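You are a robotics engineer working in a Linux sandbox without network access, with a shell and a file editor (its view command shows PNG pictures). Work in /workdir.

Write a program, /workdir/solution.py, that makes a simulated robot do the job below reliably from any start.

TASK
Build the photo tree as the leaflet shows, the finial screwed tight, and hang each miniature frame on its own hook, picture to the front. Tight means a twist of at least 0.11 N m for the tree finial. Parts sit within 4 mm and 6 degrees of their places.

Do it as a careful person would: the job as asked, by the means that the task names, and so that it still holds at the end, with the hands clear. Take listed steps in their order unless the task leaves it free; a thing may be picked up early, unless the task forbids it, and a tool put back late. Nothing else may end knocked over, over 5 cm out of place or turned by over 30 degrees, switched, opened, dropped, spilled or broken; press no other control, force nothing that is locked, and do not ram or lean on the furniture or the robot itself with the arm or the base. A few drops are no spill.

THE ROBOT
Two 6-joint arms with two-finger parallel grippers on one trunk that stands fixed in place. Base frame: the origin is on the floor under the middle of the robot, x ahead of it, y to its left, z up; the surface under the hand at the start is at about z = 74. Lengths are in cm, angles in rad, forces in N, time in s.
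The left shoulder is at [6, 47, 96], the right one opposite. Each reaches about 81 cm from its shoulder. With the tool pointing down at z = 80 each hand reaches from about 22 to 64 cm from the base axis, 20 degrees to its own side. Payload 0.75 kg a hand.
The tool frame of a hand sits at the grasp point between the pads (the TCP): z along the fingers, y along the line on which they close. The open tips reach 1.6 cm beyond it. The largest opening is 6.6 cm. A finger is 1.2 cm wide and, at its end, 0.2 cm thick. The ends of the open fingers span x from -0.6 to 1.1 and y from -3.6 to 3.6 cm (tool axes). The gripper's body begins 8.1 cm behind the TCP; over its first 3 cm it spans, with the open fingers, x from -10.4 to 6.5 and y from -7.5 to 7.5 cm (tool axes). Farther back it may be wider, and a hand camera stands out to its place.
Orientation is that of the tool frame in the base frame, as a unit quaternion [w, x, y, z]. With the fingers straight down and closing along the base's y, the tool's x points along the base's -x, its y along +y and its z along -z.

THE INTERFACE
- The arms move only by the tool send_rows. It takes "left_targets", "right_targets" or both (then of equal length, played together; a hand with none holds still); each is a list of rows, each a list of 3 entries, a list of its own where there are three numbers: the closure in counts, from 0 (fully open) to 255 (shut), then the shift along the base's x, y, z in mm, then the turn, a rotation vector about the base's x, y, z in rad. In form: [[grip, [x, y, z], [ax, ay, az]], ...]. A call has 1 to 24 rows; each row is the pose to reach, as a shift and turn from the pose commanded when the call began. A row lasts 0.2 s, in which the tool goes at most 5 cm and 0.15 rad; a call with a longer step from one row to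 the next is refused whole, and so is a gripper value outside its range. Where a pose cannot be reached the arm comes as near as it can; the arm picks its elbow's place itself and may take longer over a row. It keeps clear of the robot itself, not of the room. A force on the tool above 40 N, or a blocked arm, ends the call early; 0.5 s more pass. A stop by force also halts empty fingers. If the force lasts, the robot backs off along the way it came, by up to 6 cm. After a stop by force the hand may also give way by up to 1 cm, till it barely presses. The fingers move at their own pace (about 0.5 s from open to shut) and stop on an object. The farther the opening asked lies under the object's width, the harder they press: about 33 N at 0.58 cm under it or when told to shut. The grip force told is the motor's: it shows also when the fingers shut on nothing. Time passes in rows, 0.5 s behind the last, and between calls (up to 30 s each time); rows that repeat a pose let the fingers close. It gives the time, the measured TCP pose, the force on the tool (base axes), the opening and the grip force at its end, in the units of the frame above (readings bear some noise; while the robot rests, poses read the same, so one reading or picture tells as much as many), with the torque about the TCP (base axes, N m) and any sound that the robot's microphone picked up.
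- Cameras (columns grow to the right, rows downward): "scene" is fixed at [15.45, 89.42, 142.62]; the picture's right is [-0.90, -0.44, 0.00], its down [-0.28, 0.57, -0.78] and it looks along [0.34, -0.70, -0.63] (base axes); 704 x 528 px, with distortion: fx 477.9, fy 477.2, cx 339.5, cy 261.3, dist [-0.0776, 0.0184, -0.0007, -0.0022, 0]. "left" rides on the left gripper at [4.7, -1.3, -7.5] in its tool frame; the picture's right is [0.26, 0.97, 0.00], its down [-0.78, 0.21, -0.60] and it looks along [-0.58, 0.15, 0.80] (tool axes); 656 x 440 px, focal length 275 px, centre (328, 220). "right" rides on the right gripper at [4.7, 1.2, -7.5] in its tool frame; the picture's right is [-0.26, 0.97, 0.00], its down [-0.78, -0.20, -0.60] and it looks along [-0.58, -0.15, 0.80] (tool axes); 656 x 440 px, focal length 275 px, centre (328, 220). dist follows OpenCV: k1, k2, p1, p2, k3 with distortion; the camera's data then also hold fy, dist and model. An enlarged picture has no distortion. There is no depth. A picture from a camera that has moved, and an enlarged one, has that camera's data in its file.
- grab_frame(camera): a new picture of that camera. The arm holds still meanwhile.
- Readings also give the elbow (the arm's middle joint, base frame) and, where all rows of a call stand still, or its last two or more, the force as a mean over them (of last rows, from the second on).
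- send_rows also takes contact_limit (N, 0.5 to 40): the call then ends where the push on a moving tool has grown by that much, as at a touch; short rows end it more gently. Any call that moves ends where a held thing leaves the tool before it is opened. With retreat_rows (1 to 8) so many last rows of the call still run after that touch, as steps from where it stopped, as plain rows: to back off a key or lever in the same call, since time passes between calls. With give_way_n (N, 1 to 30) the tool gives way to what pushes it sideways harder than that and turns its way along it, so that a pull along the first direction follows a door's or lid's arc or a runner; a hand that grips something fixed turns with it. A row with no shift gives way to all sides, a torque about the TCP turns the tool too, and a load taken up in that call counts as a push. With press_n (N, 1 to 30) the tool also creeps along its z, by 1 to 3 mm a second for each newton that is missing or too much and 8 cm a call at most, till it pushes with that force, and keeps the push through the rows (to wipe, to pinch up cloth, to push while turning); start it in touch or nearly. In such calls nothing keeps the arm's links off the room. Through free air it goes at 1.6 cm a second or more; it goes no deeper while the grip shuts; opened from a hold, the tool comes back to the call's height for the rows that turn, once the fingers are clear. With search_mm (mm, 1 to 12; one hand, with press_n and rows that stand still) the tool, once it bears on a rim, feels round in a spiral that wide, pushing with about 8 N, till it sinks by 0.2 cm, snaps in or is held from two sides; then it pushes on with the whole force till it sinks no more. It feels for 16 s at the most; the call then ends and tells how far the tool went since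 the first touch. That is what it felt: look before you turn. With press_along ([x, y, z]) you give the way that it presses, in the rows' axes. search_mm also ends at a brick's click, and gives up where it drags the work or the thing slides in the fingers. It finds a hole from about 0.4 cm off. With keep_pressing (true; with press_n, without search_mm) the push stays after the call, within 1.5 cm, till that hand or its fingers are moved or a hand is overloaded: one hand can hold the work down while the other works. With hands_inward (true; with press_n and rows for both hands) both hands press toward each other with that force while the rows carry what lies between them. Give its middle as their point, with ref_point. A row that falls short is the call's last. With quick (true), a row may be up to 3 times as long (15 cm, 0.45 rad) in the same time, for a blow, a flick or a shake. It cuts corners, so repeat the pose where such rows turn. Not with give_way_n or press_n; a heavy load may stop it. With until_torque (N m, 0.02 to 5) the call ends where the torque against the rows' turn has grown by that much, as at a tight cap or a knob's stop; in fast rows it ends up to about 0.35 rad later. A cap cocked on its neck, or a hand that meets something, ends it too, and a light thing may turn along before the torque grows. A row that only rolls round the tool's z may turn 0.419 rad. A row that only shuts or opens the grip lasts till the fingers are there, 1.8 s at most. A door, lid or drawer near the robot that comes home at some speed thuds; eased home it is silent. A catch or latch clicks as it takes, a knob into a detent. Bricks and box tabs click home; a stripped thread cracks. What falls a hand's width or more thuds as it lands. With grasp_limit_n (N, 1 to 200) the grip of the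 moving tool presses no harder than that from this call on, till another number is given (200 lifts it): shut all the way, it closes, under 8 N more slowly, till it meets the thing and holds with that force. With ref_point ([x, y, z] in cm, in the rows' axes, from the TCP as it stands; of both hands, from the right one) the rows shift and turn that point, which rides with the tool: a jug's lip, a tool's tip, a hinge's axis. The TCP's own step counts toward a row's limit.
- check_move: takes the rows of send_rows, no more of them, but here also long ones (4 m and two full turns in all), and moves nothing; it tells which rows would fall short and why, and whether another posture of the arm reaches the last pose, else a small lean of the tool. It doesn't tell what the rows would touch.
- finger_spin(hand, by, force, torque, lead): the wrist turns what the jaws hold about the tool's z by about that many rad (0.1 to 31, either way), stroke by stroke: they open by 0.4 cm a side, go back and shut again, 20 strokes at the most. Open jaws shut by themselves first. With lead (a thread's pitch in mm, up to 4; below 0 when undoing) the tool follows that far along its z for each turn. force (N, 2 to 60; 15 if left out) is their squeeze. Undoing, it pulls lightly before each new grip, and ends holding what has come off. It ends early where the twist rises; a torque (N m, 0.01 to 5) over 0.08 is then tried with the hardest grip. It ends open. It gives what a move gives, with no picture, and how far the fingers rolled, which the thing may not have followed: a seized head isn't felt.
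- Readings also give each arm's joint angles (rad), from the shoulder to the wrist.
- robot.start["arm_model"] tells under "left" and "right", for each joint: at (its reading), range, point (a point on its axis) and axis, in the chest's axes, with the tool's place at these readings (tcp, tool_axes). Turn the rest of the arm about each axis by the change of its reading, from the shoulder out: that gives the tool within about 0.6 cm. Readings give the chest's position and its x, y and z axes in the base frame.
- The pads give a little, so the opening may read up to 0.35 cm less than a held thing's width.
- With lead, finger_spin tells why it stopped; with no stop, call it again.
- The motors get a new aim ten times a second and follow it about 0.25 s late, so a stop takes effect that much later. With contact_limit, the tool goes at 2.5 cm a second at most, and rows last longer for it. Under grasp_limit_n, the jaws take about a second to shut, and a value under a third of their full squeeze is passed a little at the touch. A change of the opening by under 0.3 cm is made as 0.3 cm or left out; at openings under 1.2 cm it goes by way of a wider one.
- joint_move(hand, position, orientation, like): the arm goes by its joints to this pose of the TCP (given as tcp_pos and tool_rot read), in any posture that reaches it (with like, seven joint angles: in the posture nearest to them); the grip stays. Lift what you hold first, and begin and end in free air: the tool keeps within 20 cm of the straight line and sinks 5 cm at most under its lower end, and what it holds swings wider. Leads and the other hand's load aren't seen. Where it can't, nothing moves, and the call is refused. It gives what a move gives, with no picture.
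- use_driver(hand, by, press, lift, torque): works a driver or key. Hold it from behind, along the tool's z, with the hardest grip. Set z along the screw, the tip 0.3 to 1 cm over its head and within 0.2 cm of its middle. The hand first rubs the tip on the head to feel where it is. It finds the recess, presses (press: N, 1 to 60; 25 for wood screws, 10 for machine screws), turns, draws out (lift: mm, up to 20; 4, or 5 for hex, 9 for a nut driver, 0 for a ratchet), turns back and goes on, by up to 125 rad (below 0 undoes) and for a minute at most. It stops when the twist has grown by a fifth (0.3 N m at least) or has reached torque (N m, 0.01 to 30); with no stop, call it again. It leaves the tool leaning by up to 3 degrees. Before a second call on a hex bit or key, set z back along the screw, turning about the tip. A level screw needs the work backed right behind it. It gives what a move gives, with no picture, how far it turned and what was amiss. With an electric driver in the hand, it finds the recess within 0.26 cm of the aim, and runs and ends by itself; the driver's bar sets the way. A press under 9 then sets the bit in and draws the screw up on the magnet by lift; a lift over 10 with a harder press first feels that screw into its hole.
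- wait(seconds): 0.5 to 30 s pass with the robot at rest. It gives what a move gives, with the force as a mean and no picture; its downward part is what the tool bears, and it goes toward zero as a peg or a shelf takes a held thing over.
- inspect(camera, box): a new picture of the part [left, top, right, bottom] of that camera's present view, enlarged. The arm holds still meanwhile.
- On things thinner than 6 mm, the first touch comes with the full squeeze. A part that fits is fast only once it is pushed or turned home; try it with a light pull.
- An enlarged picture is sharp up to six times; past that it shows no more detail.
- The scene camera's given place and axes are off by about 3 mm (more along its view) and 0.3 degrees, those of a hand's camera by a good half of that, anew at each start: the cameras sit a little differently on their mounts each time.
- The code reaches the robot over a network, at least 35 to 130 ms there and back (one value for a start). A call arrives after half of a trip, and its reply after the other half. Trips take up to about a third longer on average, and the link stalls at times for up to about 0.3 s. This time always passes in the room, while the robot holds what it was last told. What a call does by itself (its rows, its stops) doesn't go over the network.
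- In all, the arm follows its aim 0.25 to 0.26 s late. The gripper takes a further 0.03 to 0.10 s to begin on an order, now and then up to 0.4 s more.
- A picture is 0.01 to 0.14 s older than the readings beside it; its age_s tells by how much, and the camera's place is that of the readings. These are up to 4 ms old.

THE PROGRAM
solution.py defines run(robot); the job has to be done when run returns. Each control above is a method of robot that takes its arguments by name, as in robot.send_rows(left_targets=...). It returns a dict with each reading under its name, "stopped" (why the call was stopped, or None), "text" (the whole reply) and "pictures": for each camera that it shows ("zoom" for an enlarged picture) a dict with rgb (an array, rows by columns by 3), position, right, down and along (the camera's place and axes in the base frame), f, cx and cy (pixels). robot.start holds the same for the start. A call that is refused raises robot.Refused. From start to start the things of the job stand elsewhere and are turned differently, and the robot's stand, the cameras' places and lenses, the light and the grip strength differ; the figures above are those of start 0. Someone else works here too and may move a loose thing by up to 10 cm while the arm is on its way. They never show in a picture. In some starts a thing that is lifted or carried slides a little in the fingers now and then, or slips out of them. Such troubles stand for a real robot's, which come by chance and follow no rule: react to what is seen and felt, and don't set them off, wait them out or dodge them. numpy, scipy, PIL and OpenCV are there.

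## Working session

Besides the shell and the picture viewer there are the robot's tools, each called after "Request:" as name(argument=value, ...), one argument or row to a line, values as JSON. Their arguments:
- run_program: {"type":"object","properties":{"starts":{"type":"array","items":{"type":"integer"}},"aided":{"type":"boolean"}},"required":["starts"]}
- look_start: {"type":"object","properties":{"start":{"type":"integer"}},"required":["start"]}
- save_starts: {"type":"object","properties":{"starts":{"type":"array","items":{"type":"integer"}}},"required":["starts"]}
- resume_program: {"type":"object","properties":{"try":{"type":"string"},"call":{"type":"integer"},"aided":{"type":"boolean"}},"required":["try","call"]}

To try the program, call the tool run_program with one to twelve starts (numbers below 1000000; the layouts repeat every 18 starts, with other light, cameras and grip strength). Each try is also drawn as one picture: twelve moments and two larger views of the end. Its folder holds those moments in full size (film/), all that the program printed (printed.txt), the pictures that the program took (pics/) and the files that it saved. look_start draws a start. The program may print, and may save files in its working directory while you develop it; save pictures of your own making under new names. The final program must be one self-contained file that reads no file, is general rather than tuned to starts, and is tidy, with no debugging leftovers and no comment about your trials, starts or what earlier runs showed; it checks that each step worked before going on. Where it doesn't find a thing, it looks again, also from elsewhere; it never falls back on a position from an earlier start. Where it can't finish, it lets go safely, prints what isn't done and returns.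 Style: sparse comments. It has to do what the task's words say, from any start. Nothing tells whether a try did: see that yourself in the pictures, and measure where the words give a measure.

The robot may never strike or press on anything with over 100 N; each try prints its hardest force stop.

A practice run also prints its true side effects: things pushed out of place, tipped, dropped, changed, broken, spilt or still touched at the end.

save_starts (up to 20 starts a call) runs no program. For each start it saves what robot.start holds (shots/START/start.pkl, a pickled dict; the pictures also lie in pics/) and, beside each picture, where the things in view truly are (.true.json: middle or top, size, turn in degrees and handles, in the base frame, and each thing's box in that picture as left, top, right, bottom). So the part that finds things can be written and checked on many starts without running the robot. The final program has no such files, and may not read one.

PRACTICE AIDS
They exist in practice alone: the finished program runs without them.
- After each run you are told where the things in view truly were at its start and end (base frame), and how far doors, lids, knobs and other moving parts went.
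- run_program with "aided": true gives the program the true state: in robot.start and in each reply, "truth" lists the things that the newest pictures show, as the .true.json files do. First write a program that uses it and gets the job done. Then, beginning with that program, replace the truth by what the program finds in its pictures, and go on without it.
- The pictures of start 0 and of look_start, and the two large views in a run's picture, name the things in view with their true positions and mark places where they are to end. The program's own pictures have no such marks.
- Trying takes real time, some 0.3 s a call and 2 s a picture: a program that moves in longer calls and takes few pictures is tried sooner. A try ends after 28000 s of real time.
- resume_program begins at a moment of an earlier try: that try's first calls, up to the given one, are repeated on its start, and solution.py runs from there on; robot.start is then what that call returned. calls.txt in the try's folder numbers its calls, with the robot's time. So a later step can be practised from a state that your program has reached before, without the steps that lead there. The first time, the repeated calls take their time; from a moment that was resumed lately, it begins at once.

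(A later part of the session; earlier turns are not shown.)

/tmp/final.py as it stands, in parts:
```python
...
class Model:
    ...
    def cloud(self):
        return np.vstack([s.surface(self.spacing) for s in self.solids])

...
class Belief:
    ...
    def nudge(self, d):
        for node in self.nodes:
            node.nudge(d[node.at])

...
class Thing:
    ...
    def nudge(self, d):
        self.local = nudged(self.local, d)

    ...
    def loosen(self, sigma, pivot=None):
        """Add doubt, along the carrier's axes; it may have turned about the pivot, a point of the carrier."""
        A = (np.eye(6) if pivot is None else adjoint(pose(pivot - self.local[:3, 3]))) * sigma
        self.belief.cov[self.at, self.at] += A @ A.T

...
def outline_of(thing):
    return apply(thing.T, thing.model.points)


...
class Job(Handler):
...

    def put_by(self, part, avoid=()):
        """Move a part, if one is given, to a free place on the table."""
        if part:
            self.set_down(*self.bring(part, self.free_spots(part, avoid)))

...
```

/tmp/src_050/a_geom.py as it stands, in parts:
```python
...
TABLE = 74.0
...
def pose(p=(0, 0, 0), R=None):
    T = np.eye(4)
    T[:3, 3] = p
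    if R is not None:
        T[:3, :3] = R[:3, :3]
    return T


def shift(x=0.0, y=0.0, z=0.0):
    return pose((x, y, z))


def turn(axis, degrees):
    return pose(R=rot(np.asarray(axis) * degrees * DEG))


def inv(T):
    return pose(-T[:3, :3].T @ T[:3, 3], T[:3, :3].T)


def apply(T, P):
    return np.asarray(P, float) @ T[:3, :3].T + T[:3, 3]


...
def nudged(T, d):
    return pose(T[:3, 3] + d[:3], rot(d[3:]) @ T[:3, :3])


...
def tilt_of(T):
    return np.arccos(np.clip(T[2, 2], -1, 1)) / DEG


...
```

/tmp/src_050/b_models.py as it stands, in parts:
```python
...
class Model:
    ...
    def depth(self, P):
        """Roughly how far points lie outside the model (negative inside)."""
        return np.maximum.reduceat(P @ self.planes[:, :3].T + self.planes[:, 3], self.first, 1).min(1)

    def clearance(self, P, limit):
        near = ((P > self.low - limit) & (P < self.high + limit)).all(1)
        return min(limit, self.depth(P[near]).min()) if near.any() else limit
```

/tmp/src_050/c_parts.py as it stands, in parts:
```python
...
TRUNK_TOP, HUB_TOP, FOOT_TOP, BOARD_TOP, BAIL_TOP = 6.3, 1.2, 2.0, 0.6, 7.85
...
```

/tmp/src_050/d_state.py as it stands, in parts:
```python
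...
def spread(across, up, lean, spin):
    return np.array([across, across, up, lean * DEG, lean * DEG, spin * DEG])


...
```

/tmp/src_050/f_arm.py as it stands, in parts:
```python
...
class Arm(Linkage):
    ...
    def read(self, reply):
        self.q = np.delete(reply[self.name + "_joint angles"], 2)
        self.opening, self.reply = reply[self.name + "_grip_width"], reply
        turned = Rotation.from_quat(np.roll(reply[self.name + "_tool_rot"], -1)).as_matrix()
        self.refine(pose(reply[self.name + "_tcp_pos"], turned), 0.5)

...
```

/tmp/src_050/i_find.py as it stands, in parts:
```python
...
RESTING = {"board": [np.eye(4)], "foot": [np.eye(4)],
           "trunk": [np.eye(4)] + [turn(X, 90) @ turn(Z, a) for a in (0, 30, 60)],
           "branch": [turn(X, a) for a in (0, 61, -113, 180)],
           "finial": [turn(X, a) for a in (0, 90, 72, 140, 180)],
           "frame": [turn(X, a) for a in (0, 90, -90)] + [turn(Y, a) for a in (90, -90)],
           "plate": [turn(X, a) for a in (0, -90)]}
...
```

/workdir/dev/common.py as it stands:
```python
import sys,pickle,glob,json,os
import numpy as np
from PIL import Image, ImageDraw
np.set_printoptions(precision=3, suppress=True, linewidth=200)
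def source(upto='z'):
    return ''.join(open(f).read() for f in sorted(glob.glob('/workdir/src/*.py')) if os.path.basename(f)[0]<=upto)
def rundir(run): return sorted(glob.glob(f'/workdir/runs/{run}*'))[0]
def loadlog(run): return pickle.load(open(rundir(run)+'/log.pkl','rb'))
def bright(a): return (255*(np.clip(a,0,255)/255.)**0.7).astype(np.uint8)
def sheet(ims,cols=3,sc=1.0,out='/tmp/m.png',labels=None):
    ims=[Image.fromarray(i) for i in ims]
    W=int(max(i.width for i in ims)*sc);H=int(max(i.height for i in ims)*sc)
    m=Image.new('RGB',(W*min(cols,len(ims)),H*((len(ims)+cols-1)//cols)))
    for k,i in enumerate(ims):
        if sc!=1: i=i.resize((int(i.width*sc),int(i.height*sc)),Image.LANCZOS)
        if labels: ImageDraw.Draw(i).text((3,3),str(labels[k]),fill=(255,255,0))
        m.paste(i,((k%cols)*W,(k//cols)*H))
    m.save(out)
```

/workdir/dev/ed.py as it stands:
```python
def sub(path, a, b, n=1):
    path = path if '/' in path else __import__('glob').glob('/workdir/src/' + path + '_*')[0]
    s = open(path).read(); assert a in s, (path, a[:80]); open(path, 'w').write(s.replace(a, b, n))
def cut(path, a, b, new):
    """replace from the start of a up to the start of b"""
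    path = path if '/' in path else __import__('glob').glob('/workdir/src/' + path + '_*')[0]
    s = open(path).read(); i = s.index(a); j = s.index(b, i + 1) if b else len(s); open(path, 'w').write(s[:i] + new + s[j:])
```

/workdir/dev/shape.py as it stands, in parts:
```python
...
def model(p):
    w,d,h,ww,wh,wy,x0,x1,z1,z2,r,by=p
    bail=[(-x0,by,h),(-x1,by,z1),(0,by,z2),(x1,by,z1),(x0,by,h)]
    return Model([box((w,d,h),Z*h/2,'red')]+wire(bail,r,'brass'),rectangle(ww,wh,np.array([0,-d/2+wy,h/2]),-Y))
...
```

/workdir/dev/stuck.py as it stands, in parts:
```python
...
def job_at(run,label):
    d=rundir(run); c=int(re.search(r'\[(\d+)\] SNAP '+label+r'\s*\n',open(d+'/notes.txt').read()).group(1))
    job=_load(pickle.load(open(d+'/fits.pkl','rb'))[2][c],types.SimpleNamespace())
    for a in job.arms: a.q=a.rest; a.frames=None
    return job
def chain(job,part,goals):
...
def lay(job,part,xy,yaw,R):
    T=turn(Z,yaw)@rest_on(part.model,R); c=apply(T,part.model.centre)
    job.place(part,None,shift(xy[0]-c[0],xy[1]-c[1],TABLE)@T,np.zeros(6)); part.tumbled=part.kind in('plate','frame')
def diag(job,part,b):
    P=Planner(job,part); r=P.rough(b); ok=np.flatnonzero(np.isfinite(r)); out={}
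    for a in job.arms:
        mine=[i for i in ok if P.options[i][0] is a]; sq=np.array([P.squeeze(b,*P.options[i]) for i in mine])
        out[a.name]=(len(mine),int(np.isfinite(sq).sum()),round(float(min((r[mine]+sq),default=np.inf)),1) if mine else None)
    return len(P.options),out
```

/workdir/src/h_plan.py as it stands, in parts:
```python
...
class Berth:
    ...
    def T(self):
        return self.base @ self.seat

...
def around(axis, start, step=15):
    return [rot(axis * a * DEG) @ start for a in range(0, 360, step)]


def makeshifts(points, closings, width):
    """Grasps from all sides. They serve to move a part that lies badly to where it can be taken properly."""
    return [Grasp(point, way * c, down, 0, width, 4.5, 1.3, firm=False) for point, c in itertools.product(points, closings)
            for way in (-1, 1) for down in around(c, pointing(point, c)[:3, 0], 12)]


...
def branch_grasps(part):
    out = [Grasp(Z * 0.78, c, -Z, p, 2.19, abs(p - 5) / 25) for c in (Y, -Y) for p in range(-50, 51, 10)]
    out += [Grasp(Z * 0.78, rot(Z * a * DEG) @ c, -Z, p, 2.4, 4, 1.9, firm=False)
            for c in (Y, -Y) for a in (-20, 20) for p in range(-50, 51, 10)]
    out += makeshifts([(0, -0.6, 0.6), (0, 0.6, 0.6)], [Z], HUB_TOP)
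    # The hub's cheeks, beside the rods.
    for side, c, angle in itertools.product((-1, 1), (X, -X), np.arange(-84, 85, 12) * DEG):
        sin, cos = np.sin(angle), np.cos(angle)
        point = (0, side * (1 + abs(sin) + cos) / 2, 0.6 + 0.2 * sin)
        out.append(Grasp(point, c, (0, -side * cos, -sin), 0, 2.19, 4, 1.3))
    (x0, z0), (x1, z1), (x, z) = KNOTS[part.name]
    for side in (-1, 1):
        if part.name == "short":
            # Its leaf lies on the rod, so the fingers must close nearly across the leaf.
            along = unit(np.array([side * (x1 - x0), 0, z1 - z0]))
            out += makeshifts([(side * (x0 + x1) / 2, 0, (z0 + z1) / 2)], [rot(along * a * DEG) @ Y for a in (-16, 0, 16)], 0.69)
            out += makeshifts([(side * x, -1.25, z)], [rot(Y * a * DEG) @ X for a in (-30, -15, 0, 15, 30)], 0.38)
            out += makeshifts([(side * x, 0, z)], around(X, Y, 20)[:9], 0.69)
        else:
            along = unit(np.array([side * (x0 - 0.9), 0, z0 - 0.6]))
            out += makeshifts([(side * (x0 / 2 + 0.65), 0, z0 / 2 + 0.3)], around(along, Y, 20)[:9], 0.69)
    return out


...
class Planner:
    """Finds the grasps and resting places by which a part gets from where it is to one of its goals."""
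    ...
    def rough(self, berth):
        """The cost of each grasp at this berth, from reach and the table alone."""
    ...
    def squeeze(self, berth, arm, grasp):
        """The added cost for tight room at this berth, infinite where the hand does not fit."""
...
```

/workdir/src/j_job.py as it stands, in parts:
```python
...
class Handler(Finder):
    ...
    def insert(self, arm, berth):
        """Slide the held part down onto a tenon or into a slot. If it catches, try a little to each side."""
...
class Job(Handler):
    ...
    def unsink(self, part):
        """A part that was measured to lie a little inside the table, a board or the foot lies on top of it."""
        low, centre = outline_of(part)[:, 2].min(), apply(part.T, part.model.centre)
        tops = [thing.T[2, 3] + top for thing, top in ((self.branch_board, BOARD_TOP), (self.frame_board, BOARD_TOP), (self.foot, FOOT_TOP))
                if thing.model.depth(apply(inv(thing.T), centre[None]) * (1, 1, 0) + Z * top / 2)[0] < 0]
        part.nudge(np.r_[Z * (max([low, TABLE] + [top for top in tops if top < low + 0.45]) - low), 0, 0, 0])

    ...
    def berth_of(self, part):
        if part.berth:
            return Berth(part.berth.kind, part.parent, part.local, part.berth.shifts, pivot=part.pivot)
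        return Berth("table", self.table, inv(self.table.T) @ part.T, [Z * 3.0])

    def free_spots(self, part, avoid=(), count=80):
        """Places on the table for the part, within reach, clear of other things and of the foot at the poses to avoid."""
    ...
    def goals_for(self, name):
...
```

```bash
cd /workdir; python3 - <<'E'
import sys; sys.path.insert(0,'dev')
from ed import *
sub('h','''            out += makeshifts([(side * x, 0, z)], around(X, Y, 20)[:9], 0.69)
''','')
E
cat > /tmp/t4.py <<'E'
exec(open('/workdir/dev/stuck.py').read())
rng=np.random.default_rng(int(sys.argv[1])); t0=time.time()
names=['plate','plate','finial','red','purple','short','upper trunk']
while time.time()-t0<200:
    n=names[rng.integers(len(names))]; run=['051_start83','047_start63','047_start76','047_start62'][rng.integers(4)]
    job=job_at(run,n); p=job.parts[n]; k=rng.integers(len(RESTING[p.kind])); R=RESTING[p.kind][k]
    if n=='plate': R=turn(X,rng.choice([-90,90]))
    home=p.T[:2,3].copy()
    for _ in range(200):
        xy=home+(job.foot.T[:2,3]-home)*rng.uniform(0,1)+rng.normal(size=2)*5
        lay(job,p,xy,rng.uniform(0,360),R); where='table'
        for b,top in ((job.branch_board,BOARD_TOP),(job.frame_board,BOARD_TOP),(job.foot,FOOT_TOP)):
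            if b.model.depth(apply(inv(b.T),apply(p.T,p.model.centre)[None])*(1,1,0)+Z*.3)[0]<0: p.local=shift(z=top+b.T[2,3]-TABLE)@p.local; where=b.name
        cl=apply(shift(z=0.05)@p.T,p.model.cloud)
        if xy[0]>job.table.T[0,3]+3 and all(t.model.clearance(apply(inv(t.T),cl),1)>0 for t in job.things if t is not p): break
    e=rng.normal(size=6)*spread(0.1,0.12,2,2); c=apply(p.T,p.model.centre)
    p.local=pose(c)@nudged(np.eye(4),e)@pose(-c)@p.local
    tilt=tilt_of(p.T); job.unsink(p); t=time.time(); d=diag(job,p,job.berth_of(p))[1]
    print(run,n,where,np.round(xy),'%.0f'%tilt,'dz %.2f'%e[2],d,chain(job,p,job.goals_for(n)),'%.0fs'%(time.time()-t),flush=True)
E
python3 /tmp/t4.py 1 > /tmp/a.txt 2>&1 & python3 /tmp/t4.py 2 > /tmp/b.txt 2>&1; wait; cat /tmp/a.txt /tmp/b.txt | wc -l; grep -h "NONE\|Error\|Trouble" /tmp/a.txt /tmp/b.txt | cut -c1-200; grep -h " plate" /tmp/a.txt /tmp/b.txt | grep -v NONE | cut -c5-200 | head -12
```

```text
52
047_start62 plate table [36. -2.] 93 dz -0.13 {'left': (43, 0, inf), 'right': (45, 3, 7.5)} plate:NONE 10s
051_start83 finial table [46. 13.] 140 dz -0.11 {'left': (55, 20, 2.1), 'right': (1, 0, inf)} finial:NONE 6s
047_start63 finial table [35. 20.] 144 dz 0.03 {'left': (68, 8, 3.2), 'right': (0, 0, None)} finial:NONE 6s
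047_start62 upper trunk foot [35. 11.] 3 dz -0.13 {'left': (38, 0, inf), 'right': (6, 0, inf)} upper :NONE 3s
047_start62 purple frame board [ 38. -14.] 92 dz 0.11 {'left': (13, 0, inf), 'right': (100, 60, 2.3)} purple:NONE 5s
051_start83 plate foot [43.  7.] 87 dz -0.09 {'left': (68, 4, 5.6), 'right': (19, 0, inf)} plate:NONE 9s
047_start62 purple foot [42.  5.] 90 dz 0.17 {'left': (82, 0, inf), 'right': (45, 0, inf)} purple:NONE 9s
047_start62 finial foot [37. 12.] 177 dz 0.05 {'left': (201, 5, 4.6), 'right': (33, 0, inf)} finial:NONE 6s
047_start63 upper trunk foot [36. 15.] 94 dz 0.06 {'left': (151, 0, inf), 'right': (43, 0, inf)} upper :NONE 8s
start83 plate table [ 42. -14.] 91 dz -0.01 {'left': (0, 0, None), 'right': (62, 46, 3.0)} plate:R6.0-t90(32,-51)-R6.0 20.1 6s
start62 plate frame board [ 36. -14.] 94 dz 0.01 {'left': (4, 2, 5.3), 'right': (79, 43, 2.1)} plate:R6.0-t89(42,-41)-R6.0-t0(29,-39)-R6.0 46.8 17s
start76 plate table [ 36. -13.] 88 dz -0.07 {'left': (12, 0, inf), 'right': (75, 35, 3.0)} plate:R6.0-t90(48,-56)-R6.0 23.3 5s
start83 plate table [41. -3.] 90 dz -0.11 {'left': (28, 2, 7.3), 'right': (47, 3, 5.4)} plate:L6.0-t0(35,-13)-R6.0 33.3 5s
start76 plate table [ 29. -21.] 93 dz 0.01 {'left': (0, 0, None), 'right': (62, 55, 3.3)} plate:R6.0-t0(31,-22)-R6.0 30.0 5s
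start63 plate table [ 43. -13.] 90 dz -0.01 {'left': (3, 0, inf), 'right': (65, 16, 4.4)} plate:R6.0-t90(30,-51)-R6.0-t0(30,-51)-R6.0 47.2 16s
start83 plate table [ 34. -13.] 91 dz 0.16 {'left': (8, 0, inf), 'right': (62, 49, 3.6)} plate:R6.0-t0(35,-14)-R6.0 30.6 7s
start63 plate table [40. -9.] 89 dz 0.04 {'left': (14, 6, 6.6), 'right': (62, 17, 3.9)} plate:R6.0-t90(41,-52)-R6.0 23.5 6s
start62 plate table [ 27. -15.] 89 dz 0.29 {'left': (14, 2, 4.7), 'right': (59, 34, 2.1)} plate:L6.0-t90(40,56)-L6.0 21.6 5s
start76 plate table [33. -5.] 90 dz -0.10 {'left': (40, 8, 5.6), 'right': (64, 10, 4.9)} plate:R~2.8-t90(46,-56)-R6.0 26.2 6s
start83 plate table [41. -4.] 89 dz 0.10 {'left': (24, 0, inf), 'right': (43, 1, 7.0)} plate:R~2.8-t90(36,-51)-R6.0 41.8 6s
start63 plate table [ 28. -30.] 89 dz 0.01 {'left': (0, 0, None), 'right': (77, 54, 3.3)} plate:R6.0-t89(42,-50)-R6.0-t0(35,-12)-R6.0 44.9 20s
```

```bash
cd /workdir; grep -h " finial\| purple\| red" /tmp/a.txt /tmp/b.txt | cut -c5-170; cat > /tmp/t5.py <<'E'
exec(open('/workdir/dev/stuck.py').read())
job=job_at('051_start83','finial'); p=job.parts['finial']
for tilt in (140,180,90,72):
  for yaw in (0,100,200):
    lay(job,p,(48,13),yaw,turn(X,tilt)); job.unsink(p)
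    P=Planner(job,p); b=job.berth_of(p); r=P.rough(b); ok=[i for i in np.flatnonzero(np.isfinite(r)) if np.isfinite(P.squeeze(b,*P.options[i]))]
    stops=job.free_spots(p); R=np.array([P.rough(s) for s in stops]); g=job.goals_for('finial')[0]; rg=P.rough(g)
    okg=[i for i in np.flatnonzero(np.isfinite(rg)) if np.isfinite(P.squeeze(g,*P.options[i]))]
    t=np.array([round(tilt_of(s.T)) for s in stops])
    print(tilt,yaw,len(P.options),'start',len(ok),'goal',len(okg),'stops',len(stops),[(k,int(np.isfinite(R[t==k][:,ok]).sum()),int(np.isfinite(R[t==k][:,okg]).sum())) for k in set(t)],chain(job,p,[g]),flush=True)
E
python3 /tmp/t5.py
```

```text
start76 red frame board [ 35. -29.] 90 dz 0.04 {'left': (0, 0, None), 'right': (107, 64, 2.3)} red:R~0.9-t0(29,-15)-L5.2 25.4 4s
start83 finial table [46. 13.] 140 dz -0.11 {'left': (55, 20, 2.1), 'right': (1, 0, inf)} finial:NONE 6s
start83 red table [44.  3.] 3 dz 0.11 {'left': (99, 6, 5.6), 'right': (32, 0, inf)} red:L~0.9-t0(56,46)-L5.2 22.2 5s
start63 finial table [35. 20.] 144 dz 0.03 {'left': (68, 8, 3.2), 'right': (0, 0, None)} finial:NONE 6s
start63 purple table [ 43. -12.] 90 dz 0.06 {'left': (12, 0, inf), 'right': (96, 34, 3.7)} purple:R5.2 8.9 2s
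start76 finial branch board [34. 29.] 139 dz -0.10 {'left': (98, 56, 1.6), 'right': (0, 0, None)} finial:L2.6-t89(29,-3)-R2.6-t89(32,-15)-R2.6-t0(30,-11)-L2.6 32.2 55
start62 purple table [48. -1.] 93 dz -0.15 {'left': (7, 5, 6.1), 'right': (36, 3, 7.3)} purple:L~5.8-t90(36,55)-L5.2 25.2 7s
start83 purple table [40. -7.] 90 dz -0.02 {'left': (32, 3, 6.7), 'right': (98, 11, 5.5)} purple:R5.2 7.7 1s
start76 purple frame board [ 38. -29.] 90 dz -0.09 {'left': (0, 0, None), 'right': (104, 96, 2.3)} purple:R~0.9-t0(39,-20)-R5.2 22.1 4s
start62 purple frame board [ 38. -14.] 92 dz 0.11 {'left': (13, 0, inf), 'right': (100, 60, 2.3)} purple:NONE 5s
start62 purple foot [42.  5.] 90 dz 0.17 {'left': (82, 0, inf), 'right': (45, 0, inf)} purple:NONE 9s
start76 red frame board [ 38. -39.] 3 dz -0.20 {'left': (0, 0, None), 'right': (190, 140, 0.6)} red:R5.2-h(38,-3)-L5.2 10.1 2s
start63 purple table [ 41. -11.] 1 dz -0.16 {'left': (16, 0, inf), 'right': (138, 32, 5.4)} purple:R~0.9-t0(40,-13)-R5.2 22.0 5s
start63 red table [ 41. -14.] 91 dz 0.05 {'left': (1, 1, 5.8), 'right': (81, 75, 2.4)} red:R~0.9-t0(45,-50)-R5.2-h(39,0)-L5.2 26.2 7s
start62 finial foot [37. 12.] 177 dz 0.05 {'left': (201, 5, 4.6), 'right': (33, 0, inf)} finial:NONE 6s
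start76 red frame board [ 46. -34.] 89 dz 0.03 {'left': (0, 0, None), 'right': (99, 35, 2.4)} red:R~0.9-t0(42,-16)-R5.2-h(32,14)-L5.2 26.0 8s
start83 red table [ 46. -11.] 91 dz -0.16 {'left': (4, 0, inf), 'right': (86, 46, 3.0)} red:R5.2-t90(33,-52)-R5.2-t0(33,-12)-L5.2 30.2 10s
start83 red table [47.  5.] 1 dz -0.11 {'left': (74, 5, 5.0), 'right': (34, 0, inf)} red:L5.2-t0(43,46)-L5.2 19.5 5s
start63 finial branch board [32. 37.] 145 dz 0.08 {'left': (134, 86, 1.1), 'right': (0, 0, None)} finial:L2.6-t89(30,-7)-R2.6-t0(32,-1)-L2.6 21.1 14s
start83 purple frame board [ 44. -27.] 91 dz -0.09 {'left': (0, 0, None), 'right': (100, 82, 2.3)} purple:R~0.9-t0(52,-51)-R5.2 22.1 4s
start76 red table [ 37. -19.] 86 dz 0.10 {'left': (0, 0, None), 'right': (106, 78, 2.1)} red:R5.2-h(32,14)-L5.2 8.2 2s
140 0 1560 start 38 goal 265 stops 80 [(np.int64(0), 0, 1571), (np.int64(90), 24, 0)] finial:L2.6-t90(31,-13)-R2.6-t0(31,-8)-L2.6 24.4
140 100 1560 start 17 goal 265 stops 80 [(np.int64(0), 0, 1476), (np.int64(90), 24, 0)] finial:L2.6-t90(31,-5)-R2.6-t0(31,-7)-L2.6 24.1
140 200 1560 start 32 goal 265 stops 80 [(np.int64(0), 0, 1691), (np.int64(90), 73, 0)] finial:L2.6-t89(50,46)-L2.6-t0(51,46)-L2.6 19.7
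180 0 1560 start 84 goal 263 stops 80 [(np.int64(0), 0, 1552), (np.int64(90), 0, 0)] finial:NONE
180 100 1560 start 86 goal 263 stops 80 [(np.int64(0), 0, 1658), (np.int64(90), 0, 0)] finial:NONE
180 200 1560 start 83 goal 263 stops 80 [(np.int64(0), 0, 1714), (np.int64(90), 18, 0)] finial:L2.6NONE
90 0 1560 start 23 goal 265 stops 80 [(np.int64(0), 0, 1942), (np.int64(90), 65, 0)] finial:L2.6-t89(50,46)-L2.6-t0(48,12)-L2.6 16.8
90 100 1560 start 17 goal 265 stops 80 [(np.int64(0), 0, 1342), (np.int64(90), 43, 0)] finial:L2.6-t89(51,46)-L2.6-t0(43,46)-L2.6 19.8
90 200 1560 start 25 goal 265 stops 80 [(np.int64(0), 29, 1300), (np.int64(90), 67, 0)] finial:L2.6-t0(52,10)-L2.6 10.4
72 0 1560 start 28 goal 266 stops 80 [(np.int64(0), 0, 1366), (np.int64(90), 148, 7)] finial:L2.6-t89(48,11)-L2.6-t0(56,46)-L2.6 20.7
72 100 1560 start 14 goal 266 stops 80 [(np.int64(0), 11, 1374), (np.int64(90), 86, 6)] finial:L2.6-t0(52,13)-L2.6 12.7
72 200 1560 start 25 goal 266 stops 80 [(np.int64(0), 107, 1413), (np.int64(90), 44, 2)] finial:L2.6 6.2
```

```bash
cd /workdir; for d in runs/04[2-7]_*; do echo "$(basename $d | sed 's/_start/ /') $(grep -h TROUBLE $d/notes.txt | sed -E 's/^\[([0-9]+)\] TROUBLE ([A-Za-z]+)\(([^)]*)\) ?([a-z ]*) ([a-z_]+):[0-9]+ < ([a-z_]+):[0-9]+ < ([a-z_]+).*/\2 \4 \6;/' | cut -c1-60 | tr '\n' ' ')"; done | cut -c1-200
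```

```text
042 36 Stopped  send; Stopped  send; 
042 37 
042 38 [62] TROUBLE Stopped('stopped in row 24 (right hand): the he Stopped  send; 
042 39 Trouble  survey; 
042 40 Missing threaded trunk hold; Stopped  send; Missing threaded trunk hold; Missing threaded trunk hold; Stopped  send; 
042 41 Stopped  send; Stopped  send; 
042 42 [465] TROUBLE Stopped('stopped in row 8 (left hand): the hel [488] TROUBLE Stopped('stopped in row 7 (left hand): the hel Stopped  send; Stopped  send; Stopped  send; Stopped  send; 
042 44 
042 45 Stopped  send; Stopped  send; 
042 47 [389] TROUBLE Stopped('stopped in row 10 (left hand): the he Missing finial bring; 
042 48 [54] TROUBLE Stopped('stopped in row 13 (left hand): the hel Missing plate hold; [387] TROUBLE Stopped('stopped in row 4 (right hand): the fo Missing plate hold; Trouble  mount; Missing plate h
042 50 Trouble  mount; Trouble  mount; Trouble  mount; Trouble  mount; Trouble  mount; Trouble  mount; Trouble  mount; Trouble  mount; Trouble  mount; 
043 43 
043 46 Trouble  set_down; Trouble  relocate; 
043 49 Missing short bring; Missing short bring; Missing short bring; Missing short bring; Trouble  mount; Trouble  mount; Trouble  mount; Trouble  mount; Trouble  mount; 
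043 51 Stopped  send; Trouble  mount; Trouble  mount; Trouble  mount; Trouble  mount; Trouble  mount; Trouble  mount; Trouble  mount; Trouble  mount; Trouble  mount; 
043 52 Missing plate leave; Trouble  mount; Trouble  mount; Trouble  mount; Missing plate bring; Missing blue measure; Missing blue measure; Trouble  mount; Trouble  relocate; 
043 53 Missing short measure; Missing short measure; Missing short measure; Stopped  send; Stopped  send; Trouble  mount; Trouble  mount; Trouble  mount; Trouble  mount; Trouble  mount; Trouble  mount
043 57 [153] TROUBLE Stopped('stopped in row 9 (left hand): the hel Missing purple measure; Missing purple measure; Missing purple measure; Missing purple measure; Missing purple measure; Missing purp
043 66 [117] TROUBLE Stopped('stopped in row 18 (left hand): the he 
043 68 
044 53 
045 49 
046 54 Missing finial bring; [503] TROUBLE Stopped('stopped in row 9 (left hand): the hel [530] TROUBLE Stopped('stopped in row 8 (left hand): the hel 
046 55 
046 56 
046 58 Unseen  survey; 
046 64 [152] TROUBLE Stopped('stopped in row 7 (left hand): the hel 
046 67 
046 69 
046 70 
046 71 
046 75 
047 59 [169] TROUBLE Stopped('stopped in row 8 (left hand): the hel 
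047 60 [118] TROUBLE Stopped('stopped in row 20 (right hand): the h Trouble  drag; Trouble  hold; 
047 61 [508] TROUBLE Stopped('stopped in row 6 (left hand): the hel Missing finial bring; Missing finial bring; 
047 62 [106] TROUBLE Stopped('stopped in row 7 (left hand): the hel 
047 63 [103] TROUBLE Stopped('stopped in row 2 (right hand): the he 
047 65 [197] TROUBLE Stopped('stopped in row 8 (left hand): the hel 
047 73 
047 76 
047 84 [130] TROUBLE Stopped('stopped in row 24 (left hand): the he 
047 86 
```

```bash
cd /workdir; python3 - <<'E'
import sys; sys.path.insert(0,'dev')
from ed import *
cut('j','''        low, centre = outline_of(part)[:, 2].min()''','''    def put_by(self''','''        cloud = apply(part.T, part.model.cloud)
        lift = max(TABLE - cloud[:, 2].min(), 0)
        for thing, top in ((self.branch_board, BOARD_TOP), (self.frame_board, BOARD_TOP), (self.foot, FOOT_TOP)):
            local = apply(inv(thing.T), cloud)
            sunk = top - local[thing.model.depth(local * (1, 1, 0) + Z * top / 2) < -0.25, 2].min(initial=top)
            lift = max(lift, sunk * (sunk < 0.45))
        part.nudge(np.r_[lift * Z, 0, 0, 0])
        part.loosen(spread(0, lift, 0, 0))

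''')
E
cat > /tmp/t1.py <<'E'
exec(open('/workdir/dev/stuck.py').read())
job=job_at('051_start83','plate'); p=job.parts['plate']
for xy,h in (((36.8,-52.9),0),((38,-40),0.6)):
  for dz in (-0.3,0.1):
    lay(job,p,xy,-34,turn(X,-90)); p.local=shift(z=h+dz)@p.local; job.unsink(p)
    print(dz,outline_of(p)[:,2].min().round(2),chain(job,p,job.goals_for('plate')),flush=True)
for d in sorted(glob.glob('/workdir/runs/04[67]_*')):
    try: job=job_at(os.path.basename(d),'foot')
    except Exception as e: continue
    out=[]
    for t in job.things:
        if t.parent is None and t.kind not in('board','foot'):
            z=t.T[2,3]; job.unsink(t); out.append('%s %.2f'%(t.name[:3],t.T[2,3]-z))
    print(d[-11:],*out,end=' | ')
E
python3 /tmp/t1.py; python3 dev/final.py
```

```text
-0.3 74.0 plate:R6.0-t90(50,-52)-R6.0 21.9
0.1 74.1 plate:R6.0-t90(31,-52)-R6.0 21.5
-0.3 74.6 plate:R6.0-t90(49,-51)-R6.0 19.5
0.1 74.7 plate:R6.0-t90(34,-52)-R6.0 20.1
046_start54 lon 0.00 sho 0.00 fin 0.00 | 046_start55 lon 0.00 sho 0.00 fin 0.00 | 046_start56 lon 0.00 sho 0.00 fin 0.09 | 046_start64 lon 0.00 mid 0.00 sho 0.00 fin 0.05 | 046_start67 lon 0.20 sho 0.00 fin 0.05 | 046_start69 lon 0.04 sho 0.00 fin 0.07 | 046_start70 red 0.00 lon 0.00 sho 0.00 fin 0.00 | 046_start71 lon 0.00 mid 0.00 sho 0.00 fin 0.00 | 046_start75 sho 0.00 fin 0.07 | 047_start59 sho 0.02 fin 0.00 | 047_start60 sho 0.05 fin 0.00 thr 0.00 | 047_start61 pur 0.02 lon 0.01 sho 0.00 fin 0.00 | 047_start62 sho 0.00 fin 0.00 | 047_start63 fin 0.01 | 047_start65 sho 0.00 fin 0.00 | 047_start73 red 0.02 lon 0.00 sho 0.00 fin 0.02 | 047_start76 fin 0.05 | 047_start84 lon 0.00 sho 0.00 fin 0.00 | 047_start86 fin 0.03 | unused local foot_grasps {'part'}
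used once run
attrs never read set()
undefined set()
2552 lines, longest 145
```

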